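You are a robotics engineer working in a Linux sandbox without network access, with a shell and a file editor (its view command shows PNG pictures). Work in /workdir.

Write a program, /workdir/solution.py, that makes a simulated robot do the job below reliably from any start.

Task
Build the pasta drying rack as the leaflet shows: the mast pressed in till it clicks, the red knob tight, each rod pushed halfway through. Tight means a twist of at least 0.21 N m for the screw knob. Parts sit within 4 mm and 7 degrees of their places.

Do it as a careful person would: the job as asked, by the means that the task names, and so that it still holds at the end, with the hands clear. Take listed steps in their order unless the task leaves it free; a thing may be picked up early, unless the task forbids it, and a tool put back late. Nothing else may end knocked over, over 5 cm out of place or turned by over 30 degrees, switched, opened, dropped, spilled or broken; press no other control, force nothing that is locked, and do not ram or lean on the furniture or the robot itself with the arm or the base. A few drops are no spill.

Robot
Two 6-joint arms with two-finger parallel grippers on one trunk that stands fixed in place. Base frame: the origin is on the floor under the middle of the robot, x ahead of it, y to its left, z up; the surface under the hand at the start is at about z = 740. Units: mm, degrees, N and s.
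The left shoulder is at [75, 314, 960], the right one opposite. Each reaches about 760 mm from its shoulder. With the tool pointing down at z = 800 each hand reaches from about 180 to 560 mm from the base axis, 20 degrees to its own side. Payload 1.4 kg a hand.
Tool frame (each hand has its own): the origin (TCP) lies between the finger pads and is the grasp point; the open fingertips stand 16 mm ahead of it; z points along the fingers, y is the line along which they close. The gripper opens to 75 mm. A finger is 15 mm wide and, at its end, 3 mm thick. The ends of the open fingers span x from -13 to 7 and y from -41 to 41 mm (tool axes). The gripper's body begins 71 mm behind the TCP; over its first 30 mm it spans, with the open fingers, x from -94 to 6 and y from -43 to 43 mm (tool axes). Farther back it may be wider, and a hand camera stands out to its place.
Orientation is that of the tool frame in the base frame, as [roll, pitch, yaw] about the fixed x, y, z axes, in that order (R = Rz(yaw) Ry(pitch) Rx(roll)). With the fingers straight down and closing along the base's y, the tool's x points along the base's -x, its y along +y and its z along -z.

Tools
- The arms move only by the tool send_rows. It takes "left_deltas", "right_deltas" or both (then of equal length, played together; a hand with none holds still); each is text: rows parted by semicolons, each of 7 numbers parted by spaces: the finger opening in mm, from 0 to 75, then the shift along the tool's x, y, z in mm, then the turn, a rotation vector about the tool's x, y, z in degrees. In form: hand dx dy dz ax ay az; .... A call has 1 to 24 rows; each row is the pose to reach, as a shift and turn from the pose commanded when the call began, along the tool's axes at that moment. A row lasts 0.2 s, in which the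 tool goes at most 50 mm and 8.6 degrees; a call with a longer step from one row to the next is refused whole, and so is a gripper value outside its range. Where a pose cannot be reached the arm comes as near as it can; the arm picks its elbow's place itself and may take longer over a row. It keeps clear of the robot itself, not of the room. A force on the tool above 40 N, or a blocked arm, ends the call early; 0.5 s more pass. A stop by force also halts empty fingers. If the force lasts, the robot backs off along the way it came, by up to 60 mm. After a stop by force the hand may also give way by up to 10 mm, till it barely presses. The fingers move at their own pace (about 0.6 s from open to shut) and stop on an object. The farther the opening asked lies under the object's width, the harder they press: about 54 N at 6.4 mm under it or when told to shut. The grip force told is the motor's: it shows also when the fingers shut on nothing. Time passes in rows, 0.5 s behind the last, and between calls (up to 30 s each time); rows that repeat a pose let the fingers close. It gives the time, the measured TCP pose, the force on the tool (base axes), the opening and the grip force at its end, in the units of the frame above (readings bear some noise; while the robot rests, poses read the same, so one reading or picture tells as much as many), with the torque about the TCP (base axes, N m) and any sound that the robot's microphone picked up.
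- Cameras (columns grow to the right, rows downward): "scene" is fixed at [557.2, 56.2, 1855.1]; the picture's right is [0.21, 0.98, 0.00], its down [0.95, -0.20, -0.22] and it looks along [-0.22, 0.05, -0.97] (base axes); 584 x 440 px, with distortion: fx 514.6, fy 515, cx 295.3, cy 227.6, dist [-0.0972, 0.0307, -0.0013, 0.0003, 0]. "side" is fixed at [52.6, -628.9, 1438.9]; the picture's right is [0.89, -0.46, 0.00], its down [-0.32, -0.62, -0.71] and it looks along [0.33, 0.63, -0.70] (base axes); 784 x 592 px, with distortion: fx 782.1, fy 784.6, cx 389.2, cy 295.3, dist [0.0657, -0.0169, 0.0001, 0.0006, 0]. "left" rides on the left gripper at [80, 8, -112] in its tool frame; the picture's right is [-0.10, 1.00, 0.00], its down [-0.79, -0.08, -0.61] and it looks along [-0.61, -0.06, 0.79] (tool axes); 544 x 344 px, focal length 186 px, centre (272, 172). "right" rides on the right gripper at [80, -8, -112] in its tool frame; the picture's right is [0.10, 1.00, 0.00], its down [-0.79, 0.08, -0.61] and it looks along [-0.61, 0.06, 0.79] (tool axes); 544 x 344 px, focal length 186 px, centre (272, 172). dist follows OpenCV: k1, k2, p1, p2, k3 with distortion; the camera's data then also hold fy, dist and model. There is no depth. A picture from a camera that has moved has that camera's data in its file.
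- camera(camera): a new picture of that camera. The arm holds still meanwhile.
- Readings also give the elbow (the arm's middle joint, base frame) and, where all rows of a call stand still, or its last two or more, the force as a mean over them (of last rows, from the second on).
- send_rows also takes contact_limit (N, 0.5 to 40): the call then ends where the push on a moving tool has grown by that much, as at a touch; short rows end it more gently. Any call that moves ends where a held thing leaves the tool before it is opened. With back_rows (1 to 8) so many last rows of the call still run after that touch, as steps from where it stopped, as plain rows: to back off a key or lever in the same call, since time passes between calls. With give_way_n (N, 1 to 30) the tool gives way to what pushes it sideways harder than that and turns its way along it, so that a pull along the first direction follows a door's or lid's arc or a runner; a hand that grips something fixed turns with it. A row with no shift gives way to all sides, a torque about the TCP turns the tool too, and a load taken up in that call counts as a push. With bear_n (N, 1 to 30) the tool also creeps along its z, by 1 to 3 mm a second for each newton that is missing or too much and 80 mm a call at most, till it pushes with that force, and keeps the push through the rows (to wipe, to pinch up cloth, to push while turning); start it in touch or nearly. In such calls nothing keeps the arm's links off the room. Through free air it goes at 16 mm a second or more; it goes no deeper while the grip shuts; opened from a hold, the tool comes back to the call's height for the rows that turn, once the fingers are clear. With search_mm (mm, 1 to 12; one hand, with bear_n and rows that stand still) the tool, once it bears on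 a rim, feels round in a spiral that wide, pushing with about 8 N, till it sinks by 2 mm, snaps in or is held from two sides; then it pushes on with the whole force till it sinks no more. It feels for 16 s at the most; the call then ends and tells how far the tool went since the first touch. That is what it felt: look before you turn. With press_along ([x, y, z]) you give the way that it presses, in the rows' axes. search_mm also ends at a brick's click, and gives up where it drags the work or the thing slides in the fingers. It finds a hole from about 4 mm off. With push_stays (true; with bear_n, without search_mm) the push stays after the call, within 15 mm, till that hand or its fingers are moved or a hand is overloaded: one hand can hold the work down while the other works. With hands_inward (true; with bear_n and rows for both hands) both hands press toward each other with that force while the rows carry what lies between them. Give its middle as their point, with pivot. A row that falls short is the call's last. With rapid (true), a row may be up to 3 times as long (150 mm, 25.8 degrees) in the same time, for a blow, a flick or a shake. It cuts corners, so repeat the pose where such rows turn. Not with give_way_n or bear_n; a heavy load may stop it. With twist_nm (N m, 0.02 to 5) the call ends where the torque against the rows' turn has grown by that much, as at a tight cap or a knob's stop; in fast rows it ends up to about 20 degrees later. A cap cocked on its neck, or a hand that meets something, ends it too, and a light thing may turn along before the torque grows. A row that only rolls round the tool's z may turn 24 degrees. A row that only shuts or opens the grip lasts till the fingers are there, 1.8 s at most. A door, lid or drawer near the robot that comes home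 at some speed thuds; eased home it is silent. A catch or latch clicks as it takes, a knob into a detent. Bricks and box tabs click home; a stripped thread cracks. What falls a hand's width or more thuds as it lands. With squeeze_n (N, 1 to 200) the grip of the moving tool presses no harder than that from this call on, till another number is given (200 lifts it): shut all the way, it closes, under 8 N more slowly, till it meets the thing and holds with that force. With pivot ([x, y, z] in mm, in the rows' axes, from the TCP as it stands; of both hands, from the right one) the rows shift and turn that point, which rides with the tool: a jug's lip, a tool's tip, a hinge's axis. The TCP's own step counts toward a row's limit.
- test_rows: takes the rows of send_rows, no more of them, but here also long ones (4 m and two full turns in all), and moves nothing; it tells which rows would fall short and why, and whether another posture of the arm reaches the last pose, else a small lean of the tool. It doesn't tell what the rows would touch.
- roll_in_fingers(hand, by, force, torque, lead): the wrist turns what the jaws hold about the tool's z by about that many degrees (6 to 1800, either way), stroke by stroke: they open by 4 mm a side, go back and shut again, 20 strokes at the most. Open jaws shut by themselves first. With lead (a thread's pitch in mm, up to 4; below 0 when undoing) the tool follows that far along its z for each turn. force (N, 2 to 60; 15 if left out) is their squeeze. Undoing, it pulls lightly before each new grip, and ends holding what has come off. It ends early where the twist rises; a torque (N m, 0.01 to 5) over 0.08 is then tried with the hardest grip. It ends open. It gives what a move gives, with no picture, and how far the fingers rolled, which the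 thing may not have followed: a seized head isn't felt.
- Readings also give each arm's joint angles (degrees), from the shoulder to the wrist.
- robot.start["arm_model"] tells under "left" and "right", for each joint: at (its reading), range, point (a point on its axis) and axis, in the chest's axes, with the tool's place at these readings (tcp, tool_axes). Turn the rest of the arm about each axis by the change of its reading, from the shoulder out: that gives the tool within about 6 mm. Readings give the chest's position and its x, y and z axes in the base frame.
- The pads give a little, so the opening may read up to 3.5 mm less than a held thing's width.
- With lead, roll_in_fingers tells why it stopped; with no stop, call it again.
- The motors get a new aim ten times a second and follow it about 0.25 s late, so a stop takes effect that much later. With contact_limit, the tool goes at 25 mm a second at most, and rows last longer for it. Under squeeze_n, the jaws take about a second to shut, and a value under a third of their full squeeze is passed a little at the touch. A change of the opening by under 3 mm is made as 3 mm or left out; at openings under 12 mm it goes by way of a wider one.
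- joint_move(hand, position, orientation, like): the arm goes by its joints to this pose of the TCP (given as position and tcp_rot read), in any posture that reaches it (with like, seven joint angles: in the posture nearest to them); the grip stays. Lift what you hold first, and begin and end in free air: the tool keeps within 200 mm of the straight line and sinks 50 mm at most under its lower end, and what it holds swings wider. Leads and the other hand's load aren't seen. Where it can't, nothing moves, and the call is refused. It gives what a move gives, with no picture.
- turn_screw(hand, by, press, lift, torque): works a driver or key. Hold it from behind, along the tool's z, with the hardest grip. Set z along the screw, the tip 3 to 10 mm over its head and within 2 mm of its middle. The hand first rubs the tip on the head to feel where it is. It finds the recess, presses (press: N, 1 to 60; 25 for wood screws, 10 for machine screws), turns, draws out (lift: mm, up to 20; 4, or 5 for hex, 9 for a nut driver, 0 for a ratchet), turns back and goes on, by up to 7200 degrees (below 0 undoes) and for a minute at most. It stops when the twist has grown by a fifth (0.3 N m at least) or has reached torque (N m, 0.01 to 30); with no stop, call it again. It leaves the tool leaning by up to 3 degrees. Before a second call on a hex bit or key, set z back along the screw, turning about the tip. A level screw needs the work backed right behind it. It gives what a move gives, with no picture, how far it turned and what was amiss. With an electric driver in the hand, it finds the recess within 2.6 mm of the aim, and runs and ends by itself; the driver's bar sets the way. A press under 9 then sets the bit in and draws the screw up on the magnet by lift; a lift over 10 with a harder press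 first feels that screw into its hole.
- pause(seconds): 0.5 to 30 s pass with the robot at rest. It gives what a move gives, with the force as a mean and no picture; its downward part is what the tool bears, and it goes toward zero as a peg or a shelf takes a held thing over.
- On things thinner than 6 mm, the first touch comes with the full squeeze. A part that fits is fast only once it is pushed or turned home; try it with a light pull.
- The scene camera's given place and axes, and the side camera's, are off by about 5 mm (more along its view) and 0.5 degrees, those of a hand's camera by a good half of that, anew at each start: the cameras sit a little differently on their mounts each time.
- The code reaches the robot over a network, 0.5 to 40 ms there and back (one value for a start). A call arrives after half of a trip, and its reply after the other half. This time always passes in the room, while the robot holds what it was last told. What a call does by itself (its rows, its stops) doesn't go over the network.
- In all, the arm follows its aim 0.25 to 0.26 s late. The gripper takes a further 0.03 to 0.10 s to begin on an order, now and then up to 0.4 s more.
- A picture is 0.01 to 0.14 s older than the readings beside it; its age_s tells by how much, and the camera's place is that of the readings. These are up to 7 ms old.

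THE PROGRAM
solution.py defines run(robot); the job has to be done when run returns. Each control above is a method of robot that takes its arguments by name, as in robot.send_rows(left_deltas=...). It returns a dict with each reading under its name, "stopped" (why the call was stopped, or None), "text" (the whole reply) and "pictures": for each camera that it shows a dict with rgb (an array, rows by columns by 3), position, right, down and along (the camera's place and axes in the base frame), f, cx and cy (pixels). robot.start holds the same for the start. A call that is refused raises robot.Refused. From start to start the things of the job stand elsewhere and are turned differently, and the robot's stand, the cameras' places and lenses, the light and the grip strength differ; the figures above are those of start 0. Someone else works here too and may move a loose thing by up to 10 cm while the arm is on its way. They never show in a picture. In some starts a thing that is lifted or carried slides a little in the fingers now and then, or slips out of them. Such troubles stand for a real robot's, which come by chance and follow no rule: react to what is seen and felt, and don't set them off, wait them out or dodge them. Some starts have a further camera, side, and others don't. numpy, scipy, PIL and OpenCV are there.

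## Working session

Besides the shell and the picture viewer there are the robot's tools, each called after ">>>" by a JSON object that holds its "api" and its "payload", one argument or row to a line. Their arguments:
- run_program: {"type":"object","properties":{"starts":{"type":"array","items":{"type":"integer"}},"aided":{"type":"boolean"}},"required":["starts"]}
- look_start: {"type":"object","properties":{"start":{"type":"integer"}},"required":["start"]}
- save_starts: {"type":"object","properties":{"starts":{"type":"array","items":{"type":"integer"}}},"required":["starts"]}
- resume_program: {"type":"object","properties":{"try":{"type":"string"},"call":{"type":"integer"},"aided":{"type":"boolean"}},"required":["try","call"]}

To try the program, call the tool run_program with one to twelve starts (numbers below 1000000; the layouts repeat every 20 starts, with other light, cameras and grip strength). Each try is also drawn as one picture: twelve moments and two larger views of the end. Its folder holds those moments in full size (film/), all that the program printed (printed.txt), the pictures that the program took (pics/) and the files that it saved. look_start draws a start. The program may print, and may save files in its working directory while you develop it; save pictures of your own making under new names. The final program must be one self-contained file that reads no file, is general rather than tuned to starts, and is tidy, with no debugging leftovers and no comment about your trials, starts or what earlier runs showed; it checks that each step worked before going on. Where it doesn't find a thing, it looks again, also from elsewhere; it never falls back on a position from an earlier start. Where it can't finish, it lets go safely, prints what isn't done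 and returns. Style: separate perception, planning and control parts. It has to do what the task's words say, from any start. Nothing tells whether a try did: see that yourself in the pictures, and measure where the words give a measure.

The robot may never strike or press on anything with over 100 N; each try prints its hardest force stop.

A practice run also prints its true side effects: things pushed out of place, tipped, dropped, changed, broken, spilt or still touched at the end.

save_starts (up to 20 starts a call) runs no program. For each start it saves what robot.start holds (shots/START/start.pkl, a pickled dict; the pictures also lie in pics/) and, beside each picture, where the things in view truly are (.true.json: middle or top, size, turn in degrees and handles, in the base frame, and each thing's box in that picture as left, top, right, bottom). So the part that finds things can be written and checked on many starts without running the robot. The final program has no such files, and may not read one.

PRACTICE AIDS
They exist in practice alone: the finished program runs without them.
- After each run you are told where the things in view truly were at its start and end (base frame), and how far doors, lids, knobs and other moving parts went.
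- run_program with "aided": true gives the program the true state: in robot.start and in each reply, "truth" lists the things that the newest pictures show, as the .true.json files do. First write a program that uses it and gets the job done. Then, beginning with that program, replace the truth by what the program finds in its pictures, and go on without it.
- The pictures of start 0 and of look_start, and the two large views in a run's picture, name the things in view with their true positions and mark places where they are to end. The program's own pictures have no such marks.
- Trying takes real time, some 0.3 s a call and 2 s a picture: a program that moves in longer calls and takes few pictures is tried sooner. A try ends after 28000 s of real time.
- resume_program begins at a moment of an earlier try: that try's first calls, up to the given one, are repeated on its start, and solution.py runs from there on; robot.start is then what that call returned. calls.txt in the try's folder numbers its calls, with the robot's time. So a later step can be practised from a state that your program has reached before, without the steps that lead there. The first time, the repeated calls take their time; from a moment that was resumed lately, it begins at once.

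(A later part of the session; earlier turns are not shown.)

```bash
cd /workdir && cat src/j_skills.py
```

```text
# =====================================================================================
# Control: moving about, looking round and handling parts
# =====================================================================================

SURVEY = ((340, 330, 10, -12), (360, 120, -50, 5), (450, 230, 15, 18), (270, 200, -80, -10), (300, 470, 20, -20),
          (260, 60, -20, -25), (480, 400, 0, 20), (450, 60, -20, 25))
GOOD_PLAN = -24
ELBOW_ROOM = Shape(MAT).add_solid(drum(150, both(50)))


class Worker:
    """The skills that all the steps share."""

    def __init__(self, robot):
        self.rig = Rig(robot)
        self.bench, self.estimator, self.arms = Bench(self.rig), self.rig.estimator, list(self.rig.arms.values())

    def load(self, arm):
        return load_balls(arm.held, arm.held.offset) if arm.held else ()

    def go(self, arm, angles, opening=None, sweep=()):
        """Takes the arm to a posture by a clear path. The other arm makes way for that, and for the sweep of tool poses."""
        if np.isnan(angles).any():
            raise Setback("out of reach")
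        opening, other = arm.opening if opening is None else opening, self.rig.other(arm)
        if opening < arm.opening and self.bench.room(arm).clearance(arm.hand.angles, opening) > TRANSIT_MARGIN:
            arm.set_opening(opening)
        widest, postures = max(arm.hand.opening, opening), np.vstack([angles, *map(arm.hand.angles_for, sweep)])
        postures, load = postures[~np.isnan(postures).any(1)], self.load(arm)
        gaps = [Room(arm.hand, bodies).clearance(postures, widest, load) for bodies in (arm_bodies(other.hand), [])]
        coming = [body for posture in postures for body in arm_bodies(arm.hand, posture, widest)]
        coming += [arm.held.at(arm.hand.pose_at(posture) @ arm.held.offset) for posture in postures if arm.held]
        if (gaps[0] < np.minimum(gaps[1], TRANSIT_MARGIN) - 0.5).any():
            self.park(other, coming)
        if travel(angles, arm.hand.angles) < 15 and opening == arm.opening:
            return
        path = self.bench.room(arm).path(arm.hand.angles, angles, widest, load)
        if path is None:
            self.park(other, coming)
            path = self.bench.room(arm).path(arm.hand.angles, angles, widest, load)
        if path is None:
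            arm.hand.barred.append(angles)
            raise Unplannable("no clear path")
        arm.opening = opening
        arm.follow(path[1:], 0.8 if arm.held else 1.0)

    def park(self, arm, coming=()):
        """Folds the arm up, clear of what is coming, where it hides least of the table from the scene camera."""
        if np.abs(arm.hand.angles - FOLDED)[1:4].max() < 6 and not coming:
            return
        room, outward = self.bench.room(arm), 1 if arm.side == "left" else -1
        spots = np.stack(np.meshgrid(*np.linspace(*self.bench.table, 16).T, TABLE_Z), -1).reshape(-1, 3)
        eye, options = self.rig.cameras["scene"].pose[:3, 3], []
        for swing in range(0, 91, 15):
            angles = FOLDED + (outward * swing, 0, 0, 0, 0, 0)
            if room.without([], coming).clearance(angles, arm.hand.opening, self.load(arm)) > TRANSIT_MARGIN + 3:
                options.append((hidden(eye, spots, arm_bodies(arm.hand, angles), 15).sum() + swing / 40, swing, angles))
        for *_, angles in sorted(options)[:3]:
            path = room.path(arm.hand.angles, angles, arm.hand.opening, self.load(arm))
            if path is not None:
                arm.follow(path[1:])
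                return
        raise Unplannable("no clear path to fold the arm")

    def withdraw(self, arm, distance=HOVER):
        """Draws the open hand straight away from what it has let go of."""
        pose = arm.hand.pose
        ways = unit([-pose[:3, 2], EZ, EZ - pose[:3, 2], -pose[:3, 2] * (1, 1, 0.1), -pose[:3, 2] - pose[:3, 0], -pose[:3, 0]])
        lines = np.array([[shift(*way * distance * share) @ pose for share in (0.2, 0.45, 0.7, 1)] for way in ways])
        angles = arm.hand.angles_for(lines)
        gaps = self.bench.room(arm).clearance(angles, arm.hand.opening, floor=False).reshape(lines.shape[:2])
        worths = np.minimum(gaps.min(1), 4) * 4 + np.minimum(gaps[:, -1], 14) + np.minimum(arm.hand.leeway(angles).min(1), 3) * 4
        arm.line(lines[(worths - 0.3 * np.arange(len(ways))).argmax(), -1], free=False)

    def look_round(self, first=False):
        """Looks for the missing parts: with the scene camera, then with the hands' from more and more places."""
        bench, free = self.bench, [arm for arm in self.arms if not arm.held]
        for arm in self.arms:
            with contextlib.suppress(Unplannable):
                self.park(arm)
        picture = self.rig.picture("scene")
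        if first:
            bench.map_table(picture)
        bench.observe(pictures=[picture])
        bench.search(picture, any_lie=not first)
        for arm in free:
            mirror = 1 if arm.side == "left" else -1
            for number, (x, y, azimuth, tilt) in enumerate(SURVEY):
                if not bench.missing and not (first and number < 3):
                    break
                angles = arm.hand.angles_for(shift(x, mirror * y, TABLE_Z + 170) @ tool_axes(mirror * azimuth, tilt))
                if arm.hand.leeway(angles) > 4 and bench.room(arm).clearance(angles, MAX_OPENING) > 20:
                    with contextlib.suppress(Unplannable):
                        self.go(arm, angles)
                    for edges in bench.observe(arm.side):
                        if bench.missing and edges.support()[1] > 100:
                            bench.search(edges.picture, any_lie=not first)
            with contextlib.suppress(Unplannable):
                self.park(arm)

    def survey(self):
        self.bench.map_table(self.rig.picture("scene", self.rig.robot.start["pictures"]["scene"]))
        if self.bench.table is None:
            raise Setback("the table doesn't show")
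        self.look_round(first=True)

    def find(self, kind):
        """The lying parts of a kind, sought afresh if there are none."""
        if not self.bench.loose(kind):
            self.look_round()
        if not self.bench.loose(kind):
            raise Setback(f"the {kind} can't be found")
        return self.bench.loose(kind)

    def confirm(self, arm, part, distance=2.5, angle=3):
        """Looks at a lying part from close by. Tells whether it is still there; if not, seeks it round about."""
        before, middle = part.pose, part.middle
        self.bench.unsettle(part, distance, angle)
        picture = self.rig.picture(arm.side)
        if not sees(self.bench.observe(pictures=[picture], unsure=self.bench.with_riders(part)), part):
            self.bench.lose(part)
        if self.bench.astray:
            self.bench.search(picture, (middle[:2] - 260, middle[:2] + 260), any_lie=True)
        miss = difference(part.pose @ shift(*part.shape.middle), before @ shift(*part.shape.middle))
        return part in self.bench.lies and np.linalg.norm(miss[:3]) < 10 and np.linalg.norm(miss[3:]) < 10

    def close_on(self, arm, tool, width, name):
        """Trims the hand to the tool pose and shuts the fingers on something of that width."""
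        hand = arm.hand
        arm.trim(tool, (0, 0, 12), (1.2, 1.2, 0.8, 2, 2, 2), tries=3)
        note('at grip', difference(hand.pose, tool))  # dev
        if np.linalg.norm(difference(hand.pose, tool)[:3]) > 7:
            self.withdraw(arm)
            raise Setback(f"the fingers didn't get round the {name}")
        arm.set_opening(0)
        note('grip width', hand.opening, width)  # dev
        if not -5 < hand.opening - width < 2.5:
            arm.set_opening(min(MAX_OPENING, max(open_width(width), hand.opening + 12)))
            self.withdraw(arm)
            raise Setback(f"the fingers missed the {name}")

    def take(self, part, plan):
        """Grips a lying part as planned and lifts it."""
        arm = self.rig.arms[plan.side]
        note('take', part.kind, plan.side, plan.score, plan.grip[:3, 3], (part.pose @ plan.grip)[:3, 2])  # dev
        self.go(arm, arm.hand.angles_for(way_up(part.pose @ plan.grip)[-1]), open_width(plan.width), [part.pose @ plan.grip])
        if not self.confirm(arm, part):
            raise Setback(f"the {part.kind} has been moved")
        tool, above, _ = way_up(part.pose @ plan.grip)
        if self.bench.room(arm).clearance(arm.hand.angles_for(np.array([tool, above])), arm.opening, floor=False).min() < -2:
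            raise Setback(f"the hand has no room at the {part.kind}")
        arm.line(above, 0.7)
        arm.line(shift(0, 0, 2) @ tool, 0.35)
        self.close_on(arm, tool, plan.width, part.kind)
        self.hold(arm, part)
        arm.lifted = True
        arm.follow(arm.hand.angles_for(way_up(tool)[1:]), 0.5)
        self.inspect(arm)
        return arm

    def hold(self, arm, part):
        """From now on the part rides on the hand, squared and centred by the fingers."""
        arm.held, arm.width = part, arm.hand.opening
        self.bench.lies.pop(part, None)
        self.estimator.hand_over(part, arm.hand)
        self.estimator.loosen(part, (0.7, 4, 0.7, 3, 1, 3), arm.hand.pose)
        across = part.offset[:3, np.abs(part.offset[1, :3]).argmax()]
        if part.kind in ROUND and abs(part.offset[1, 2]) < 0.7:
            across = unit(EY - part.offset[:3, 2] * part.offset[1, 2])
        squared = turn(np.degrees(cross(across, EY) * np.sign(across[1]))) @ part.offset
        squared[1, 3] -= place(squared, part.shape.middle)[1]
        self.estimator.assume(part, arm.hand.pose @ squared, (99, 0.6, 99, 0.8, 99, 0.8), arm.hand, arm.hand.pose)

    def inspect(self, arm, *watchers):
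        """Measures how the held part sits in the fingers. Tells whether the pictures showed it."""
        part = arm.held
        if arm.hand.opening < arm.width - 5:
            raise Slipped(f"the {part.kind} has slipped out")
        before = part.offset  # dev
        edges = self.bench.observe_held(part, [self.rig.picture(one.side) for one in (arm, *watchers)])
        note('in hand', difference(part.offset, before), np.array([one.support(part) for one in edges]).ravel())  # dev
        return sees(edges, part)

    def let_go(self, arm, parent=None):
        """Opens the fingers; the part stays where it is."""
        arm.lifted = False
        arm.slacken()
        self.estimator.hand_over(arm.held, parent)
        arm.held = None
        arm.set_opening(open_width(arm.width))

    def delivery(self, arm, destination):
        """The plan for taking the held part to a destination with the grip as it is."""
        grip = Grips(inverse(arm.held.offset)[None], np.array([arm.width]), np.zeros(1))
        return best_delivery(self.bench.room(arm, other_arm=False), arm.held, grip, destination)

    def set_down(self, arm, places):
        """Puts the held part on the table, at one of the places."""
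        part, plan = arm.held, places and self.delivery(arm, places)
        if not plan:
            raise Setback(f"no place for the {part.kind}")
        hover, lying = places.poses[plan.variant]
        note('set down', part.kind, plan.score, lying[:3, 3])  # dev
        self.go(arm, arm.hand.angles_for(hover @ plan.grip), sweep=[lying @ plan.grip])
        self.inspect(arm)
        tool = lying @ inverse(part.offset)
        arm.line(shift(0, 0, 6) @ tool)
        arm.trim(shift(0, 0, 3) @ tool, part.offset[:3, 3], (6, 6, 1.5, 1.5, 1.5, 5), tries=2)
        arm.line(shift(0, 0, -1.5) @ tool, 0.15, free=False)
        self.let_go(arm)
        self.bench.lay(part, table_lie(part.kind), shift(*(part.pose - lying)[:3, 3]) @ lying)
        self.withdraw(arm)
        self.confirm(arm, part)

    def drag(self, part, drag):
        """Hooks the shut fingertips behind a part and draws it along the table."""
        arm, above = self.rig.arms[drag.side], shift(0, 0, RISE)
        hook = inverse(part.pose) @ drag.tool
        for neighbour in drag.bumps:
            self.clear_away(neighbour, [*swept(part, shift(*drag.way) @ part.pose), Body("room", shift(*part.middle), shape=ELBOW_ROOM)])
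        self.go(arm, arm.hand.angles_for(above @ drag.tool), 0, [drag.tool, shift(*drag.way) @ drag.tool])
        if not self.confirm(arm, part):
            raise Setback(f"the {part.kind} has been moved")
        tool = shift(*(part.pose @ hook - drag.tool)[:3, 3]) @ drag.tool
        arm.line(tool, 0.35)
        arm.trim(tool, (0, 0, 16), (3, 3, 1.5, 4, 4, 4), tries=2)
        arm.line(shift(*drag.way) @ tool, 0.25, free=False)
        arm.line(shift(*drag.way - 5 * unit(drag.way) + RISE * EZ) @ tool, free=False)
        self.bench.lay(part, self.bench.lies[part], shift(*drag.way) @ part.pose)
        self.confirm(arm, part, 8, 15)

    def put_aside(self, arm, destination=None, keep_clear=()):
        """Lays the held part on the table, at best where it can be gripped for the destination."""
        rooms, table = self.bench.rooms(), self.bench.table
        places = destination and staging(rooms, arm.held, destination, table, keep_clear)
        if not places or not self.delivery(arm, places):
            places = staging(rooms, arm.held, None, table, keep_clear)
        self.set_down(arm, places)

    def clear_away(self, part, keep_clear):
        """Moves a lying part to a free place."""
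        rooms = self.bench.rooms()
        places = staging(rooms, part, None, self.bench.table, keep_clear)
        plan = places and best_plan(rooms, part, places)
        if not plan:
            raise Unplannable(f"the {part.kind} is in the way")
        self.set_down(self.take(part, plan), places)

    def fetch(self, kind, destination):
        """Gets a part into a hand, by a grip that will do for the destination. A part that lies badly is first laid anew."""
        for arm in (arm for arm in self.arms if arm.held):
            if arm.held.kind == kind and self.delivery(arm, destination):
                return arm
            self.put_aside(arm, destination if arm.held.kind == kind else None)
        for moves in range(6):
            parts, rooms = self.find(kind), self.bench.rooms()
            plans = {part: best_plan(rooms, part, destination) for part in parts}
            parts.sort(key=lambda part: -plans[part].score if plans[part] else -3 * HOPELESS)
            part, plan = parts[0], plans[parts[0]]
            if plan and plan.score > GOOD_PLAN - 8 * moves:
                return self.take(part, plan)
            places = {part: staging(rooms, part, destination, self.bench.table) for part in parts[:2]}
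            detours = {part: best_plan(rooms, part, places[part]) for part in places if places[part]}
            note('fetch', kind, plan and plan.score, [one and one.score for one in detours.values()])  # dev
            detour, loose = best_of(detours.values()), [one for one in self.bench.lies if one.kind != "foot"]
            if plan and (not detour or detour.score < plan.score + 4):
                return self.take(part, plan)
            if detour:
                part = next(part for part in detours if detours[part] is detour)
                self.set_down(self.take(part, detour), places[part])
            elif neighbour := hindrance(rooms, part, loose):
                self.clear_away(neighbour, [Body("room", shift(*part.middle), shape=ELBOW_ROOM)])
            elif drag := best_drag(rooms, part, self.bench.table, loose):
                self.drag(part, drag)
            else:
                break
        raise Setback(f"the {kind} can't be gripped")

    def disengage(self, arm):
        """After a setback: notes whether the load is gone, opens empty fingers and gets away from what is near."""
        if arm.held and arm.hand.opening < arm.width - 5:
            self.bench.lay(arm.held, table_lie(arm.held.kind), arm.held.pose)
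            self.bench.lose(arm.held)
            arm.held = None
        arm.slacken()
        if not arm.held and arm.opening < 10:
            arm.set_opening(open_width(max(arm.hand.opening, 21)))
        if self.bench.room(arm).clearance(arm.hand.angles, arm.hand.opening, self.load(arm)) < 4:
            self.withdraw(arm)

    def recover(self, afresh):
        """Gets ready for another try at a step; afresh, with empty hands and a new look at everything."""
        for arm in self.arms:
            self.disengage(arm)
        if self.bench.astray or afresh:
            self.look_round()
        for arm in self.arms:
            if arm.held and afresh:
                self.put_aside(arm)

    def stand_down(self):
        """Leaves the hands empty and clear, as far as that can be done."""
        for action, arm in itertools.product((self.disengage, self.put_aside, self.park), self.arms):
            with contextlib.suppress(Setback):
                if arm.held or action != self.put_aside:
                    action(arm)

    def watch(self, arm, joint):
        """Brings the other hand's camera to where it best shows the joint's two parts meet. Gives the arms that watch."""
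        watcher, lefts = self.rig.other(arm), np.linspace(joint.stop, joint.length, 4)
        sweep = [body for left in lefts for body in arm_bodies(arm.hand, arm.hand.angles_for(joint.tool(left)), open_width(arm.width))]
        room = self.bench.room(watcher, also=sweep + [joint.part.at(joint.pose(left)) for left in lefts])
        postures = viewpoints(room, watcher.camera.offset, place(joint.pose(joint.depth), joint.nose), joint.way)
        costs = self.bench.foresee(arm, arm.hand.angles_for(joint.tool(joint.depth + 4)), joint, postures)
        note('doubts', np.sort(costs)[[0, len(costs) // 2, -1]] if len(costs) else None)  # dev
        costs = costs * (1 + np.minimum(travel(postures, watcher.hand.angles), 200) / 1500)
        for angles in postures[np.argsort(costs)[:4]]:
            if travel(angles, watcher.hand.angles) < 1:
                return [watcher]
            path = self.bench.room(watcher).path(watcher.hand.angles, angles, watcher.hand.opening)
            if path is not None:
                watcher.follow(path[1:])
                return [watcher]
        self.park(watcher)
        return []
```

```bash
cd /workdir && cat src/k_mating.py src/l_job.py
```

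```text
# =====================================================================================
# Control: putting parts together
# =====================================================================================

SEATED_SIGMA = np.array([0.3, 0.3, 0.5, 0.4, 0.4, 1.0])
FOOT_DRAG, FOOT_SPREAD = 7.0, 75.0
PITCH, LEAST_TWIST, AIMED_TWIST, IDLE_TWIST = 1.25, 0.21, 0.42, 0.05


class Fitter(Worker):
    """The skills that join parts."""

    def approach(self, arm, socket):
        """Takes the held part to the start of its way home. Gives that way, and the arms that watch."""
        plan = self.delivery(arm, socket)
        if not plan:
            raise Setback(f"the {arm.held.kind} sits badly in the fingers")
        joint = Joint(arm.held, socket, plan)
        self.bench.unsettle(self.bench.loose("foot")[0], 0.7, 0.5)
        note('approach', arm.held.kind, arm.side, plan.score, 'stop', joint.stop, joint.tool(0)[:3, 3], joint.tool(0)[:3, 2])  # dev
        self.go(arm, arm.hand.angles_for(joint.tool(joint.length)), sweep=[joint.tool(joint.stop), joint.tool(joint.depth)])
        return joint, self.watch(arm, joint)

    def align(self, arm, joint, watchers, tolerance=0.5):
        """Brings the part's nose to just before its hole, by looking and trimming in turn."""
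        tolerances = np.array([tolerance, tolerance, 1.5, 1, 1, 8 if joint.part.kind in ROUND else 1])
        for looks in range(5):
            seen = self.inspect(arm, *watchers)
            if joint.base not in self.bench.known:
                raise Setback("the rack has been moved")
            note('  align', seen, joint.left - joint.depth, joint.miss)  # dev
            near = joint.left < joint.depth + 7
            if near and seen and (np.abs(joint.miss) < tolerances * (1 + looks / 5)).all():
                return
            if not near:
                lefts = np.linspace(min(joint.left, joint.length) - 4, joint.depth + 5, 4)
                arm.follow(arm.hand.angles_for(np.array([joint.tool(left) for left in lefts])), 0.35)
            arm.trim(joint.tool(joint.depth + 3.5), joint.tip, tolerances * (1 + looks / 6), joint.pose(0), 5)

    def push_on(self, arm, joint, step, force, sideways=(0, 0, 0), torque=(0, 0, 0), rest=1):
        """Aims a step farther along the way, with a push. Gives how far the part went."""
        before = joint.left
        push = arm.pushing(joint.way * force + sideways, joint.tip, torque)
        arm.line(joint.tool(max(before - step, joint.stop - 1.5)), 0.2, push=push, free=False, rest=rest)
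        note('  push %.1f N' % force, 'left', joint.left, joint.miss, arm.lag)  # dev
        return before - joint.left

    def advance(self, arm, joint, strongest, till=None):
        """Moves the part along its way, to the stop if nothing else is said. Tells whether it got there."""
        force, till = 0.0, joint.stop if till is None else max(till, joint.stop)
        while joint.left > till + 1.5:
            step = min(8 if joint.left > joint.depth - 4 else 25, joint.left - till + 1.5)
            if self.push_on(arm, joint, step, force) < 0.35 * step:
                force += 1.5
                if force > strongest:
                    return False
        return True

    def press(self, arm, joint, watchers):
        """Presses the mast in till it clicks, and lets go."""
        self.rig.heard = ""
        with contextlib.suppress(Stopped):
            for force in (8, 14, 18, 22, 25, 28):
                self.push_on(arm, joint, 1, force, rest=3)
                if self.rig.heard:
                    break
        if not self.rig.heard:
            raise Setback("the mast doesn't click")
        self.release(arm, joint, watchers, (0.2, 0.2, 0.5, 0.15, 0.15, 0.5))

    def lower(self, arm, joint, watchers):
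        """Takes a part down the mast as far as the hand has room, and lets go."""
        if not self.advance(arm, joint, 5) and joint.left > joint.stop + 4:
            raise Setback(f"the {joint.part.kind} sticks on the mast")
        self.release(arm, joint, watchers)

    def centre(self, arm, joint, watchers):
        """Pushes a rod on till the pictures show it halfway through, and lets go."""
        for looks in range(4):
            if not self.advance(arm, joint, 4.5, 12 * (looks == 0)):
                raise Setback("the rod sticks in its hole")
            self.inspect(arm, *watchers)
            note('  rod at', joint.left, joint.miss)  # dev
            if abs(joint.left) < 1.5:
                break
            arm.line(joint.tool(0), 0.2, free=False)
        self.release(arm, joint, watchers, (0.4, 0.4, 1.5, 0.8, 0.8, 0), joint.left)

    @contextlib.contextmanager
    def backing_out(self, arm, joint):
        """After a setback, takes the part back out the way it came, if it is still held."""
        try:
            yield
        except Setback:
            if arm.held and arm.hand.opening > arm.width - 5:
                arm.slacken()
                lefts = np.linspace(min(joint.left, joint.length - 1), joint.length, 12)[1:]
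                arm.follow(arm.hand.angles_for(np.array([joint.tool(left) for left in lefts])), 0.2, free=False)
            raise

    def enter(self, arm, joint, watchers):
        """Sets the held part's nose into its hole."""
        for _ in range(4):
            self.align(arm, joint, watchers)
            if self.advance(arm, joint, 3, joint.depth - 9):
                return
            self.inspect(arm, *watchers)
            note('  stuck at', joint.left - joint.depth, joint.miss)  # dev
            if joint.left < joint.depth - 2.5 and np.abs(joint.miss[:2]).max() < 1.6:
                return
            arm.slacken()
            arm.line(joint.tool(joint.depth + 4), 0.2, free=False)
        raise Setback(f"the {joint.part.kind} doesn't go in")

    def mount(self, kind, socket, drive):
        """Fetches a part, sets it into its hole and has it driven home and let go. Gives its joint."""
        arm = self.fetch(kind, socket)
        joint, watchers = self.approach(arm, socket)
        with self.backing_out(arm, joint):
            self.enter(arm, joint, watchers)
            drive(arm, joint, watchers)
        return joint

    def release(self, arm, joint, watchers, sigma=SEATED_SIGMA, left=0.0):
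        """Lets go of the part, which is taken to have so much of its way left, and looks at it."""
        self.let_go(arm, joint.base)
        self.estimator.restart(joint.part, joint.pose(left), sigma, joint.base)
        self.withdraw(arm)
        edges = self.bench.observe(*(one.side for one in (arm, *watchers)))
        note('released', joint.part.kind, joint.left, joint.miss, np.array([one.support(joint.part) for one in edges]).ravel())  # dev
        return edges

    def start_thread(self, arm, joint, watchers):
        """Lets the held knob down to where its thread begins, gives it a first turn and lets go."""
        self.advance(arm, joint, 3)
        axis, tool = joint.pose(joint.left), joint.tool(joint.left)
        tools = np.array([axis @ rot_z(angle) @ inverse(axis) @ tool for angle in np.linspace(0, -FIRST_STROKE, 9)[1:]])
        angles = arm.hand.angles_for(tools)
        arm.follow(angles[np.minimum.accumulate(arm.hand.leeway(angles)) > 1], 0.6, arm.pushing(-2 * EZ, joint.tip), free=False)
        self.inspect(arm, *watchers)
        self.release(arm, joint, watchers, (0.3, 0.3, 1, 0.5, 0.5, 0), joint.left)

    def grip_knob(self, arm, knob, tool):
        arm.trim(tool, (0, 0, 8), (2, 2, 1.5, 3, 3, 3), tries=2)
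        arm.set_opening(0)
        if not 27 < arm.hand.opening < 35:
            arm.set_opening(MAX_OPENING)
            raise Setback("the fingers missed the knob")

    def turn_back(self, arm, knob, stroke, azimuth):
        """Opens the fingers and takes them round the knob to the azimuth."""
        arm.slacken()
        arm.opening = open_width(32)
        now = stroke.azimuths[0] + wrapped(heading(arm.hand.pose[:3, 2]) - stroke.azimuths[0])
        arm.follow(arm.hand.angles_for(stroke.tools(knob, np.linspace(now, azimuth, 14)[1:])), 1.1)

    def run_down(self, arm, knob, stroke):
        """One brisk stroke. Tells whether it went through without much of a twist."""
        self.turn_back(arm, knob, stroke, stroke.azimuths[0])
        tools, before = stroke.tools(knob), heading(arm.hand.pose[:3, 2])
        self.grip_knob(arm, knob, tools[0])
        try:
            arm.follow(arm.hand.angles_for(tools[1:]), 1.1, free=False, twist_nm=0.3)
            return True
        except Stopped:
            return False
        finally:
            knob.offset = shift(0, 0, PITCH * wrapped(heading(arm.hand.pose[:3, 2]) - before) / 360) @ knob.offset
            self.estimator.loosen(knob, (0, 0, 0.25, 0, 0, 0))

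    def draw_tight(self, arm, knob, stroke):
        """One slow stroke, where the arm feels the twist best, up to the twist aimed at. Gives the twist that was reached."""
        middle = np.clip(bearing(arm.side, knob.middle), stroke.azimuths[-1] + 20, stroke.azimuths[0] - 20)
        azimuths = np.arange(min(middle + 28, stroke.azimuths[0]), max(middle - 29, stroke.azimuths[-1]), -4.0)
        self.turn_back(arm, knob, stroke, azimuths[0])
        tools, twists = stroke.tools(knob, azimuths), [0.0]
        self.grip_knob(arm, knob, tools[0])
        for tool in tools[1:]:
            arm.follow([arm.hand.angles_for(tool)], 0.4, free=False, rest=2)
            twists.append(self.rig.readings[arm.side + "_torque"][2] - IDLE_TWIST)
            if np.mean(twists[-2:]) > AIMED_TWIST:
                break
        note('  twists', np.array(twists))  # dev
        return np.mean(twists[-2:])

    def slide(self, foot, plan, goal):
        """Takes the standing mast and slides the rack till the foot is at the goal."""
        arm, bench = self.rig.arms[plan.side], self.bench
        self.go(arm, arm.hand.angles_for(foot.pose @ plan.grip @ shift(0, 0, -HOVER)), open_width(plan.width),
                [foot.pose @ plan.grip, goal @ plan.grip])
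        if not self.confirm(arm, foot):
            raise Setback("the rack has been moved")
        arm.line(foot.pose @ plan.grip)
        self.close_on(arm, foot.pose @ plan.grip, plan.width, "mast")
        grip, drag = inverse(foot.pose) @ arm.hand.pose, FOOT_DRAG
        for _ in range(16):
            miss = difference(goal, foot.pose)
            flow = np.r_[miss[:2], np.radians(miss[5]) * FOOT_SPREAD]
            length, before = np.linalg.norm(flow), foot.pose
            note('  slide', miss, drag)  # dev
            if length < 7:
                break
            flow *= drag / length
            push = arm.pushing((*flow[:2], 0), inverse(grip)[:3, 3], EZ * flow[2] * FOOT_SPREAD / 1000)
            target = blend(foot.pose, goal, min(1, 45 / length))
            arm.line(target @ grip, 0.2, push=push, free=False)
            bench.lay(foot, bench.lies[foot], arm.hand.pose @ inverse(grip))
            short = difference(target, foot.pose)
            drag = np.clip(drag + 0.25 * np.r_[short[:2], np.radians(short[5]) * FOOT_SPREAD] @ flow / drag, 0, 16)
        arm.slacken()
        bench.lay(foot, bench.lies[foot], arm.hand.pose @ inverse(grip))
        arm.set_opening(open_width(plan.width))
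        self.withdraw(arm)
        self.confirm(arm, foot)


# =====================================================================================
# The job
# =====================================================================================

TRIES = 6


class Job:
    """The steps of the leaflet."""

    def __init__(self, robot):
        self.fitter = Fitter(robot)
        self.bench, self.foot, self.mast, self.stack, self.rods, self.lengthwise = self.fitter.bench, None, None, [], [], 0

    @property
    def rack(self):
        return self.bench.with_riders(self.foot)

    def steps(self):
        """Each step's name, and what does it."""
        yield "find the parts", self.fitter.survey
        yield "make room for the rack", self.make_room
        yield "press the mast in", self.raise_mast
        yield "set the rack within reach", self.place_rack
        for level, kind in enumerate(STACK[:-1]):
            yield f"put the {kind} on", functools.partial(self.stack_up, level)
        yield "set the knob on", self.set_knob
        yield "tighten the knob", self.tighten_knob
        for level, number in itertools.product((0, 2, 4), (0, 1)):
            yield f"push rod {number + 1} through the {STACK[level]}", functools.partial(self.thread_rod, level, number)

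    def attempt(self, name, step):
        """Tells whether the step was done within some tries."""
        for failures in range(TRIES):
            try:
                if failures or self.bench.astray:
                    self.fitter.recover(afresh=failures > 0 and failures % 2 == 0)
                step()
                return True
            except Exception as trouble:
                print(f"Setback at '{name}': {trouble}")  # final only
                note(f"SETBACK at '{name}': {trouble}", '' if isinstance(trouble, Setback) else traceback.format_exc(), [f.name for f in traceback.extract_tb(trouble.__traceback__)])  # dev only
        return False

    def do(self):
        steps = list(self.steps())
        del steps[:getattr(self, 'done', 0)]  # dev
        while steps and self.attempt(*steps[0]):
            self.done = getattr(self, 'done', 0) + 1; note('DONE', steps[0][0]); save_state(self, 'step%02d' % self.done)  # dev
            steps.pop(0)
        self.fitter.stand_down()
        print("Not done: " + "; ".join(name for name, _ in steps) if steps else "The rack is built.")

    def make_room(self):
        """Lays the parts elsewhere that the rack would keep the hands from."""
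        foot = self.fitter.find("foot")[0]
        racks = [Body("rack", goal, shape=BUILT_RACK) for goal in work_places(foot, self.bench.table, [], self.bench.fittings)[:1]]
        for part in [part for part in self.bench.lies if part.kind in STACK]:
            rooms = self.bench.rooms()
            if graspability(rooms, part, [foot], racks) < min(graspability(rooms, part) - 8, GOOD_PLAN):
                with contextlib.suppress(Unplannable):
                    self.fitter.clear_away(part, racks)

    def raise_mast(self):
        self.foot = self.fitter.find("foot")[0]
        self.mast = self.fitter.mount("mast", into_foot(self.foot), self.fitter.press).part

    def place_rack(self):
        fitter, bench = self.fitter, self.bench
        loose = [part for part in bench.lies if part is not self.foot]
        for goal in work_places(self.foot, bench.table, loose, bench.fittings)[:12]:
            sweep, rooms = swept(self.foot, goal), bench.rooms()
            blocking = in_the_way(sweep, loose)
            plan = best_slide([room.without(blocking) for room in rooms], self.rack, goal)
            note('goal', goal[:2, 3], heading(goal[:3, 0]), 'from', self.foot.middle, heading(self.foot.pose[:3, 0]), [b.kind for b in blocking], plan and (plan.score, plan.side))  # dev
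            if plan and all(graspability(rooms, part) > HOPELESS for part in blocking):
                for part in blocking:
                    fitter.clear_away(part, sweep)
                fitter.slide(self.foot, plan, goal)
                break
        self.lengthwise = 90 * (abs(self.mast.pose[1, 1]) > abs(self.mast.pose[1, 0]))

    def seat(self, level):
        kind = STACK[level]
        yaws = range(0, 360, 15 if kind in ROUND else 90)
        if kind in BLOCK_LENGTH:
            yaws = self.lengthwise + 90 * (kind == "medium block") + np.array([0, 180])
        return onto_mast(self.mast, level, yaws, self.rack)

    def stack_up(self, level):
        self.stack.append(self.fitter.mount(STACK[level], self.seat(level), self.fitter.lower).part)

    def set_knob(self):
        self.stack.append(self.fitter.mount("knob", self.seat(len(STACK) - 1), self.fitter.start_thread).part)

    @property
    def knob_gap(self):
        return self.stack[-1].offset[2, 3] - SEATS[-1]

    def tighten_knob(self):
        fitter, bench, knob = self.fitter, self.bench, self.stack[-1]
        stroke = best_stroke(bench.rooms(), knob)
        if not stroke:
            raise Setback("the knob is out of reach")
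        note('stroke', stroke.side, stroke.score, stroke.tilt, stroke.azimuths[[0, -1]])  # dev
        arm, tools = fitter.rig.arms[stroke.side], stroke.tools(knob)
        fitter.park(fitter.rig.other(arm))
        middle = len(tools) // 2
        fitter.go(arm, arm.hand.angles_for(tools[middle] @ shift(0, 0, -30)), open_width(32))
        bench.observe(arm.side)
        arm.line(stroke.tools(knob)[middle])
        free, twists = True, [0.0]
        for count in range(70):
            if self.knob_gap > 0.45 and (free or self.knob_gap > 1.2):
                free = fitter.run_down(arm, knob, stroke)
            else:
                twists.append(fitter.draw_tight(arm, knob, stroke))
                if twists[-1] > AIMED_TWIST or sum(twist > 1.4 * LEAST_TWIST for twist in twists) > 1:
                    break
            if count % 3 == 2 or not free:
                arm.slacken()
                arm.set_opening(open_width(32))
                bench.unsettle(self.foot, 1, 1.5)
                bench.observe(arm.side)
                note('  gap', free, self.knob_gap)  # dev
        arm.slacken()
        arm.set_opening(open_width(32))
        fitter.withdraw(arm)
        bench.unsettle(self.foot, 2, 3)
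        for part in self.stack:
            fitter.estimator.loosen(part, (0.2, 0.2, 0.2, 0, 0, 1.5))
        bench.observe(arm.side, "scene")
        if twists[-1] < 1.4 * LEAST_TWIST:
            raise Setback("the knob doesn't get tight")

    def thread_rod(self, level, number):
        """Of a block's two holes, the one farther from the rods' side comes first."""
        block = self.stack[level]
        ends = sorted((1, -1), key=lambda end: -np.linalg.norm(rod_hole(block, end)[:3, 3] - SHOULDERS["right"][:3, 3]))
        self.rods.append(self.fitter.mount("rod", through_block(block, ends[number], self.rack), self.fitter.centre))


def run(robot):
    Job(robot).do()
```

```bash
cd /workdir && cat src/d_vision.py
```

```text
# =====================================================================================
# Perception: pictures, edges and the fitting of poses to them
# =====================================================================================

MAT_TINT = np.array([-0.185, 0.185])
OUTLINE_BIAS = 0.15


def ramp(value, low, high):
    return np.clip((value - low) / (high - low), 0, 1)


def tints(rgb):
    """Log ratios red/green and green/blue, and log brightness."""
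    logs = np.log(cv2.GaussianBlur(rgb, (0, 0), 0.7) + 4)
    return logs[..., 0] - logs[..., 1], logs[..., 1] - logs[..., 2], logs.mean(-1)


def colour_cast(rgb):
    """A camera's colour cast, taken from the green table top."""
    red, yellow, light = tints(np.asarray(rgb, np.float32))
    green = (yellow - red > 0.26) & (red < -0.06) & (yellow < 0.4) & (light > 3.8)
    return np.median([red[green], yellow[green]], axis=1) - MAT_TINT if green.sum() > 2000 else np.zeros(2)


def given_pose(data):
    axes = Rotation.from_matrix(np.column_stack([data["right"], data["down"], data["along"]])).as_matrix()
    return frame(data["position"], *axes.T)


class Picture:
    """A picture with its lens. Its pose has x to the right, y down and z along the view."""

    def __init__(self, camera, data, cast=(0.0, 0.0)):
        self.camera, self.pose = camera, camera.pose
        self.focal = np.array([data["f"], data.get("fy", data["f"])], float)
        self.centre = np.array([data["cx"], data["cy"]], float) - 0.5
        self.dist = np.asarray(data.get("dist", np.zeros(5)), float)
        self.rgb = np.asarray(data["rgb"], np.float32)
        self.size = np.array(self.rgb.shape[1::-1])
        red, yellow, self.light = tints(self.rgb)
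        self.red, self.yellow = red - np.float32(cast[0]), yellow - np.float32(cast[1])
        self.screens = []
        self._maps = {}

    def frozen(self):
        """The picture with a camera that no fit moves."""
        picture = copy.copy(self)
        picture.camera, picture.screens = Frame(self.pose), [body.at(body.pose) for body in self.screens]
        return picture

    def blank(self):
        """The picture's lens alone, to tell what the camera would see."""
        picture = copy.copy(self)
        picture.rgb = picture.red = picture.yellow = picture.light = picture._maps = None
        return picture

    def bare(self):
        picture = copy.copy(self)
        picture.screens = []
        return picture

    def likeness(self, material, blur=0.0):
        """Per pixel, from 0 to 1: how much it looks like the material."""
        if (material, blur) not in self._maps:
            red, yellow, light = self.red, self.yellow, self.light
            if blur:
                like = cv2.GaussianBlur(self.likeness(material), (0, 0), blur)
            elif material == WOOD:
                like = (ramp(red, -0.03, 0.05) * ramp(red + yellow, 0.2, 0.33) * ramp(red - 0.25 * yellow, 0.2, 0.13)
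                        * ramp(light, 2.9, 3.4))
            elif material == BROWN:
                like = (ramp(red, 0.04, 0.18) * ramp(red - 0.25 * yellow + 0.12 * (4.2 - light), 0.06, 0.15)
                        * ramp(red - yellow, 0.42, 0.25) * ramp(light, 5.0, 4.7))
                fringe = cv2.dilate(cv2.blur(like, (2, 2)), np.ones((5, 5))) * ramp(red, -0.06, 0.04) * ramp(light, 5.0, 4.7)
                like = np.maximum(like, fringe)
            elif material == RED:
                like = ramp(red - 0.6 * yellow, 0.15, 0.4)
            elif material == MARBLE:
                like = ramp(yellow - red, 0.27, 0.15) * ramp(red + yellow, 0.33, 0.2) * ramp(light, 4.1, 4.6)
            elif material == BLACK:
                like = ramp(np.hypot(red, yellow), 0.2, 0.1) * ramp(light, 4.75, 4.4)
            elif material == MAT:
                like = ramp(red, -0.04, -0.11) * ramp(yellow - red, 0.12, 0.24)
            else:
                like = np.full(red.shape, 0.5)
            self._maps[material, blur] = like.astype(np.float32)
        return self._maps[material, blur]

    def pixels(self, local):
        xy = local[..., :2] / np.maximum(local[..., 2:], 1e-3)
        if self.dist.any():
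            k1, k2, p1, p2, k3 = self.dist
            x, y = np.clip(xy[..., 0], -3, 3), np.clip(xy[..., 1], -3, 3)
            r2 = x * x + y * y
            s = np.minimum(r2, 1.2)
            gain = 1 + s * (k1 + s * (k2 + s * k3))
            xy = np.stack([x * gain + 2 * p1 * x * y + p2 * (r2 + 2 * x * x),
                           y * gain + p1 * (r2 + 2 * y * y) + 2 * p2 * x * y], -1)
        return np.clip(xy * self.focal + self.centre, -3e3, 3e3)

    def project(self, points):
        """Pixels of points, and whether they lie in the picture."""
        local = (points - self.pose[:3, 3]) @ self.pose[:3, :3]
        pixels = self.pixels(local)
        return pixels, (local[..., 2] > 15) & ((pixels > 3) & (pixels < self.size - 4)).all(-1)

    def slopes(self, points):
        """Pixels of points, and their change for a millimetre along each base axis."""
        pixels = self.project(points[:, None] + np.vstack([np.zeros(3), np.eye(3) * 0.01]))[0]
        return pixels[:, 0], (pixels[:, 1:] - pixels[:, :1]) * 100

    def rays(self, pixels):
        lens = np.array([[self.focal[0], 0, self.centre[0]], [0, self.focal[1], self.centre[1]], [0, 0, 1]])
        xy = cv2.undistortPoints(np.asarray(pixels, float).reshape(-1, 1, 2), lens, self.dist).reshape(-1, 2)
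        return np.column_stack([xy, np.ones(len(xy))]) @ self.pose[:3, :3].T

    def on_plane(self, pixels, height):
        rays = self.rays(pixels)
        return self.pose[:3, 3] + rays * ((height - self.pose[2, 3]) / np.minimum(rays[:, 2:], -1e-3))


def lookup(image, pixels):
    pixels = np.ascontiguousarray(pixels, np.float32)
    return cv2.remap(image, pixels, None, cv2.INTER_LINEAR, borderMode=cv2.BORDER_REPLICATE)


def hidden(eye, points, bodies, grow=-0.6):
    """Which points some body hides from the eye."""
    covered = np.zeros(len(points), bool)
    if not len(points):
        return covered
    ways = points - eye
    lengths = (ways * ways).sum(1)
    for body in bodies:
        pose = body.pose
        for solid in body.shape.solids:
            to_middle = place(pose, solid.middle) - eye
            along = ways @ to_middle
            share = np.clip(along / lengths, 0, 1)
            miss = share * (share * lengths - 2 * along) + to_middle @ to_middle
            near = np.flatnonzero((miss < (solid.radius + abs(grow)) ** 2) & ~covered)
            if len(near):
                back = inverse(pose)
                covered[near] = solid.entry(place(back, eye), place(back, points[near]), grow) < 1
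    return covered


class Edges:
    """The edge samples of some bodies that a picture should show, and the edges that it does show near them."""

    def __init__(self, picture, bodies, others=()):
        self.picture, self.bodies = picture, list(bodies)
        columns = [np.concatenate(c) for c in zip(*(self._facing(k, body) for k, body in enumerate(self.bodies)))]
        eye = picture.pose[:3, 3]
        keep = ~hidden(eye, columns[0], self.bodies + [b for b in others if b not in self.bodies])
        keep[keep] = ~hidden(eye, columns[0][keep], picture.screens, 1.5)
        points, self.local, along, out, self.outline, self.inner, self.material, self.owner = (c[keep] for c in columns)
        self.pixels, slopes = picture.slopes(points)
        tangent = unit(np.einsum("nk,nkd->nd", along, slopes))
        self.normal = tangent[:, ::-1] * (1, -1)
        self.normal *= np.sign(np.einsum("nk,nkd,nd->n", out, slopes, self.normal))[:, None]

    def _facing(self, number, body):
        shape, pose = body.shape, body.pose
        to_eye = unit(place(inverse(pose), self.picture.pose[:3, 3]) - shape.point)
        front_a, front_b = (to_eye * shape.face_a).sum(1), (to_eye * shape.face_b).sum(1)
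        lesser, greater = np.minimum(front_a, front_b), np.maximum(front_a, front_b)
        corner, limb = unit(shape.face_a + shape.face_b), shape.side != 0
        out = unit(cross(shape.along, to_eye))
        out *= np.where(limb, shape.side, np.sign((out * corner).sum(1) + 1e-9))[:, None]
        crease = ~limb & ~shape.inner & (lesser > 0.15)
        outline = limb | (~shape.inner & (lesser < 0.02) & (greater > 0.02))
        local = shape.point + np.where(crease[:, None], corner, out) * shape.radius[:, None]
        points = place(pose, local)
        use = (crease | outline | (shape.inner & (front_a > 0.3))) & (np.abs((to_eye * shape.along).sum(1)) < 0.97)
        use &= self.picture.project(points)[1]
        return (points[use], local[use], shape.along[use] @ pose[:3, :3].T, out[use] @ pose[:3, :3].T, outline[use],
                shape.inner[use], shape.materials[use], np.full(use.sum(), number))

    def __len__(self):
        return len(self.owner)

    def points(self):
        poses = np.array([body.pose for body in self.bodies])[self.owner]
        return np.einsum("nij,nj->ni", poses[:, :3, :3], self.local) + poses[:, :3, 3]

    def likeness(self, pixels, blur=0.0, chosen=slice(None)):
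        """How much the picture looks like each sample's material at pixels[sample, :]."""
        like, materials = np.zeros(pixels.shape[:2], np.float32), self.material[chosen]
        for material in np.unique(materials):
            like[materials == material] = lookup(self.picture.likeness(material, blur), pixels[materials == material])
        return like

    def search(self, reach):
        """Notes the three likeliest edges within reach of each sample: their offsets and their merits."""
        if not len(self):
            self.merit = self.found = np.zeros((0, 3))
            return
        steps = np.arange(-reach - 2.5, reach + 2.6, 0.5)
        line = self.pixels[:, None] + steps[:, None] * self.normal[:, None]
        aside = (self.normal[:, ::-1] * (0.8, -0.8))[:, None]
        colour = sum(lookup(self.picture.rgb, line + k * aside) for k in (-1, 0, 1)) / 3
        change = colour[:, 2:] + np.roll(colour, -1, 1)[:, 2:] * 0.5 - colour[:, :-2] - np.roll(colour, 1, 1)[:, :-2] * 0.5
        grey = change.mean(-1, keepdims=True)
        strength = np.sqrt(grey[..., 0] ** 2 + 1.5 * ((change - grey) ** 2).sum(-1))
        like = self.likeness(line)
        before, here, after = strength[:, 3:-5], strength[:, 4:-4], strength[:, 5:-3]
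        inside, outside = np.maximum(like[:, 2:-8], like[:, :-10]), np.minimum(like[:, 8:-2], like[:, 10:])
        fitting = np.where(self.outline[:, None], (0.08 + inside) * (1.08 - 0.75 * outside),
                           np.where(self.inner[:, None], 0.4 * inside, 0.5 * np.minimum(inside, outside)))
        fitting[self.material == STEEL] = 0.5
        contrast = here / (0.12 * colour.mean(-1)[:, 5:-5] + 6)
        merit = np.where((here >= before) & (here > after), fitting * contrast ** 2 / (1 + contrast ** 2), 0)
        offset = steps[5:-5] + 0.25 * (after - before) / np.maximum(2 * here - before - after, 1e-3)
        best = np.argsort(-merit, axis=1)[:, :3]
        self.merit = np.take_along_axis(merit, best, 1)
        self.found = np.where(self.merit > 0, np.take_along_axis(offset, best, 1), 0)

    def misses(self, spread):
        """Per sample: its distance in pixels from its edge, the trust in that, and the distance's slope."""
        points = self.points()
        pixels, slopes = self.picture.slopes(points)
        gaps = (((pixels - self.pixels) * self.normal).sum(1) - OUTLINE_BIAS * self.outline)[:, None] - self.found
        odds = self.merit * np.exp(-0.5 * (gaps / spread) ** 2)
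        total = odds.sum(1) + 1e-9
        trust = total / (total + 0.12) * (odds * self.merit).sum(1) / total
        return (odds * gaps).sum(1) / total, trust, np.einsum("nkd,nd->nk", slopes, self.normal), points

    def size(self, body):
        """How many pixels the body's samples span."""
        return np.ptp(self.pixels[self.owner == self.bodies.index(body)], axis=0).max()

    def support(self, body=None):
        """The share of the outline samples that lie on a fitting edge, and how many such samples there are."""
        if not len(self) or body not in self.bodies + [None]:
            return 0.0, 0
        mine = self.outline & (self.material != STEEL)
        if body is not None:
            mine &= self.owner == self.bodies.index(body)
        return (self.misses(0.7)[1][mine] > 0.1).sum() / max(mine.sum(), 1), int(mine.sum())


def evidence(found, body):
    """How well the edges that were found bear out the body's pose: about the number of samples for it less those against."""
    total = 0.0
    for edges in found:
        if len(edges) and body in edges.bodies:
            mine = (edges.owner == edges.bodies.index(body)) & (edges.material != STEEL)
            hits = np.minimum(edges.misses(0.6)[1] / np.where(edges.outline, 0.25, 0.12), 1)
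            total += np.where(edges.outline, hits - 0.5, 0.7 * hits - 0.2)[mine].sum()
    return total


class Estimator:
    """One joint Gaussian over the arms' errors, the cameras' places and the parts' poses."""

    EDGE_SIGMA = 0.6
    SHARED_SIGMA = np.array([0.12, 0.12, 0.2])

    def __init__(self):
        self.frames, self.covariance = [], np.zeros((0, 0))

    def add(self, frame, sigma):
        start, sigma = len(self.covariance), np.ravel(sigma)
        frame.slot = slice(start, start + len(sigma))
        self.frames.append(frame)
        self.covariance = np.pad(self.covariance, (0, len(sigma)))
        self.covariance[frame.slot, frame.slot] = np.diag(sigma ** 2)
        return frame

    def loosen(self, frame, sigma, axes=None):
        """Adds doubt: along and about the frame's own axes, or those of the pose that is given as axes."""
        change = np.eye(6) if axes is None else np.linalg.solve(adjoint(frame.pose), adjoint(axes))
        self.covariance[frame.slot, frame.slot] += (change * np.square(sigma)) @ change.T

    def restart(self, frame, pose, sigma, parent=None, axes=None):
        """Forgets what was known of the frame and puts it at the pose."""
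        if frame.slot is None:
            self.add(frame, np.zeros(6))
        frame.parent, frame.offset = parent, pose if parent is None else inverse(parent.pose) @ pose
        self.covariance[frame.slot], self.covariance[:, frame.slot] = 0, 0
        self.loosen(frame, sigma, axes)

    def fade(self, hand, travel):
        """The passing part of an arm's error is the less known, the farther its joints have gone."""
        kept, passing = np.exp(-travel / 15), slice(hand.slot.stop - 6, hand.slot.stop)
        self.covariance[passing] *= kept
        self.covariance[:, passing] *= kept
        self.covariance[passing, passing] += np.diag(hand.ERROR_SIGMA[-1] ** 2 * (1 - kept ** 2))
        hand.errors = hand.errors * np.array([1, 1, 1, kept])[:, None]

    def twists(self, frame, other=None):
        count = len(self.covariance)
        return frame.twists(count) - (0 if other is None else other.twists(count))

    def doubt(self, frame, other=None, axes=None):
        """The covariance of the frame's pose as seen from the other."""
        rows = np.linalg.solve(adjoint(frame.pose if axes is None else axes), self.twists(frame, other))
        return rows @ self.covariance @ rows.T

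    def vagueness(self, picture, body):
        """How many pixels off the body may show; 0 if it is out of the picture."""
        corners = place(body.pose, body.shape.corners)
        corners = corners[picture.project(corners)[1]]
        if not len(corners):
            return 0.0
        slopes = picture.slopes(corners.mean(0)[None])[1][0]
        return np.sqrt(np.trace(slopes.T @ self.doubt(body, picture.camera, shift(*corners.mean(0)))[:3, :3] @ slopes))

    def hand_over(self, frame, parent):
        """From now on the frame rides on another parent."""
        change, pose = np.eye(len(self.covariance)), frame.pose
        change[frame.slot] = np.linalg.solve(adjoint(pose), self.twists(frame, parent))
        self.covariance = change @ self.covariance @ change.T
        frame.parent, frame.offset = parent, pose if parent is None else inverse(parent.pose) @ pose

    def assume(self, frame, pose, sigma, other=None, axes=None):
        """Takes in that the frame is at the pose, which rides on the other frame."""
        axes = pose if axes is None else axes
        rows = np.linalg.solve(adjoint(axes), self.twists(frame, other))
        miss = difference(inverse(axes) @ pose @ inverse(frame.pose) @ axes, np.eye(4))
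        gain = np.linalg.solve(rows @ self.covariance @ rows.T + np.diag(np.square(sigma)), rows @ self.covariance).T
        self.correct(gain @ miss)
        self.covariance = self.covariance - gain @ rows @ self.covariance

    def correct(self, step):
        for frame in self.frames:
            frame.correct(step[frame.slot])

    def remember(self):
        return [dict(vars(frame)) for frame in self.frames], self.covariance.copy()

    def recall(self, memory):
        for frame, state in zip(self.frames, memory[0]):
            vars(frame).update(state)
        self.covariance = memory[1].copy()

    def scatter(self, picture, bodies, others=(), blurs=(4.0, 2.5, 1.5), draws=400, caution=0.002):
        """A wide, coarse search by the colours on both sides of the outlines. Gives the step that it took."""
        rng = np.random.default_rng(0)
        gone = np.zeros(len(self.covariance))
        relative = np.vstack([self.twists(body, picture.camera) for body in bodies])
        values, vectors = np.linalg.eigh(relative @ self.covariance @ relative.T)
        modes = self.covariance @ relative.T @ vectors / np.sqrt(np.maximum(values, 1e-12))
        picture.pose = picture.camera.pose
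        at = spread = None
        for blur in blurs:
            edges = Edges(picture, bodies, others)
            chosen = np.flatnonzero(edges.outline & (edges.material != STEEL))
            if len(chosen) < 6:
                break
            chosen = chosen[np.linspace(0, len(chosen) - 1, min(len(chosen), 160)).astype(int)]
            points = edges.points()[chosen]
            twists = (relative @ modes).reshape(len(bodies), 6, -1)[edges.owner[chosen]].transpose(0, 2, 1)
            ways = (twists[..., :3] + cross(twists[..., 3:], points[:, None])) @ picture.pose[:3, :3]
            local = (points - picture.pose[:3, 3]) @ picture.pose[:3, :3]
            if at is None:
                seen = (ways[..., :2] - ways[..., 2:] * (local[:, :2] / local[:, 2:])[:, None]) / local[:, 2:, None]
                strongest = np.linalg.eigh(np.einsum("nid,njd->ij", seen, seen))[1][:, -6:]
                modes, ways = modes @ strongest, np.einsum("nid,ij->njd", ways, strongest)
                at, spread = np.zeros(6), np.eye(6) * 1.5
            across, best = edges.normal[chosen, None] * (blur + 0.5), np.zeros(6)
            for count in (draws, draws // 3):
                steps = best + rng.standard_normal((count, 6)) @ np.linalg.cholesky(spread).T
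                steps[0] = best
                pixels = picture.pixels(local[:, None] + steps @ ways)
                scores = (edges.likeness(pixels - across, blur, chosen) - edges.likeness(pixels + across, blur, chosen)).mean(0)
                order = np.argsort(caution * ((at + steps) ** 2).sum(1) - scores)
                best = steps[order[0]]
                offsets = steps[order[:count // 16]] - best
                spread = 0.75 * offsets.T @ offsets / len(offsets) + 0.12 * spread
            at, gone = at + best, gone + modes @ best
            self.correct(modes @ best)
            picture.pose = picture.camera.pose
        return gone

    def fit(self, pictures, bodies, others=(), reaches=(5, 3, 2), gone=0.0):
        """Moves cameras and bodies till the bodies' edges lie on those in the pictures. Gives each picture's edges."""
        prior = np.linalg.inv(self.covariance + 1e-8 * np.eye(len(self.covariance)))
        gone = gone + np.zeros(len(prior))
        for reach in reaches:
            self._follow(pictures)
            found = [Edges(picture, bodies, others) for picture in pictures]
            for edges in found:
                edges.search(reach)
            for spread in np.geomspace(0.5 * reach, max(0.2 * reach, 0.6), 3):
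                matrix, pull = prior.copy(), -prior @ gone
                for edges in found:
                    self._weigh(edges, spread, matrix, pull)
                step = np.linalg.solve(matrix, pull)
                self.correct(step)
                self._follow(pictures)
                gone += step
        covariance = np.linalg.inv(matrix)
        self.covariance = (covariance + covariance.T) / 2
        return found

    def foreseen(self, picture, bodies, others):
        """Lessens the doubt as far as the picture would, if it showed the bodies where they are thought to be."""
        picture.pose = picture.camera.pose
        matrix = np.linalg.inv(self.covariance + 1e-8 * np.eye(len(self.covariance)))
        edges = Edges(picture, bodies, others)
        edges.found, edges.merit = np.zeros((len(edges), 1)), np.where(edges.outline, 0.5, 0.15)[:, None]
        self._weigh(edges, self.EDGE_SIGMA, matrix, np.zeros(len(matrix)))
        self.covariance = np.linalg.inv(matrix)

    @staticmethod
    def _follow(pictures):
        for picture in pictures:
            picture.pose = picture.camera.pose

    def _weigh(self, edges, spread, matrix, pull):
        """Adds what the edges tell. Those of one body may share a small shift and swelling in the picture."""
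        if not len(edges):
            return
        gaps, trust, slopes, points = edges.misses(spread)
        rows = np.column_stack([slopes, cross(points, slopes), edges.normal, edges.outline, gaps])
        weights, camera = trust / max(self.EDGE_SIGMA, spread) ** 2, self.twists(edges.picture.camera)
        for number in np.unique(edges.owner):
            mine = edges.owner == number
            sums = (rows[mine].T * weights[mine]) @ rows[mine]
            sums -= sums[:, 6:9] @ np.linalg.solve(sums[6:9, 6:9] + np.diag(self.SHARED_SIGMA ** -2), sums[6:9])
            twists = self.twists(edges.bodies[number]) - camera
            matrix += twists.T @ sums[:6, :6] @ twists
            pull -= twists.T @ sums[:6, 9]
```

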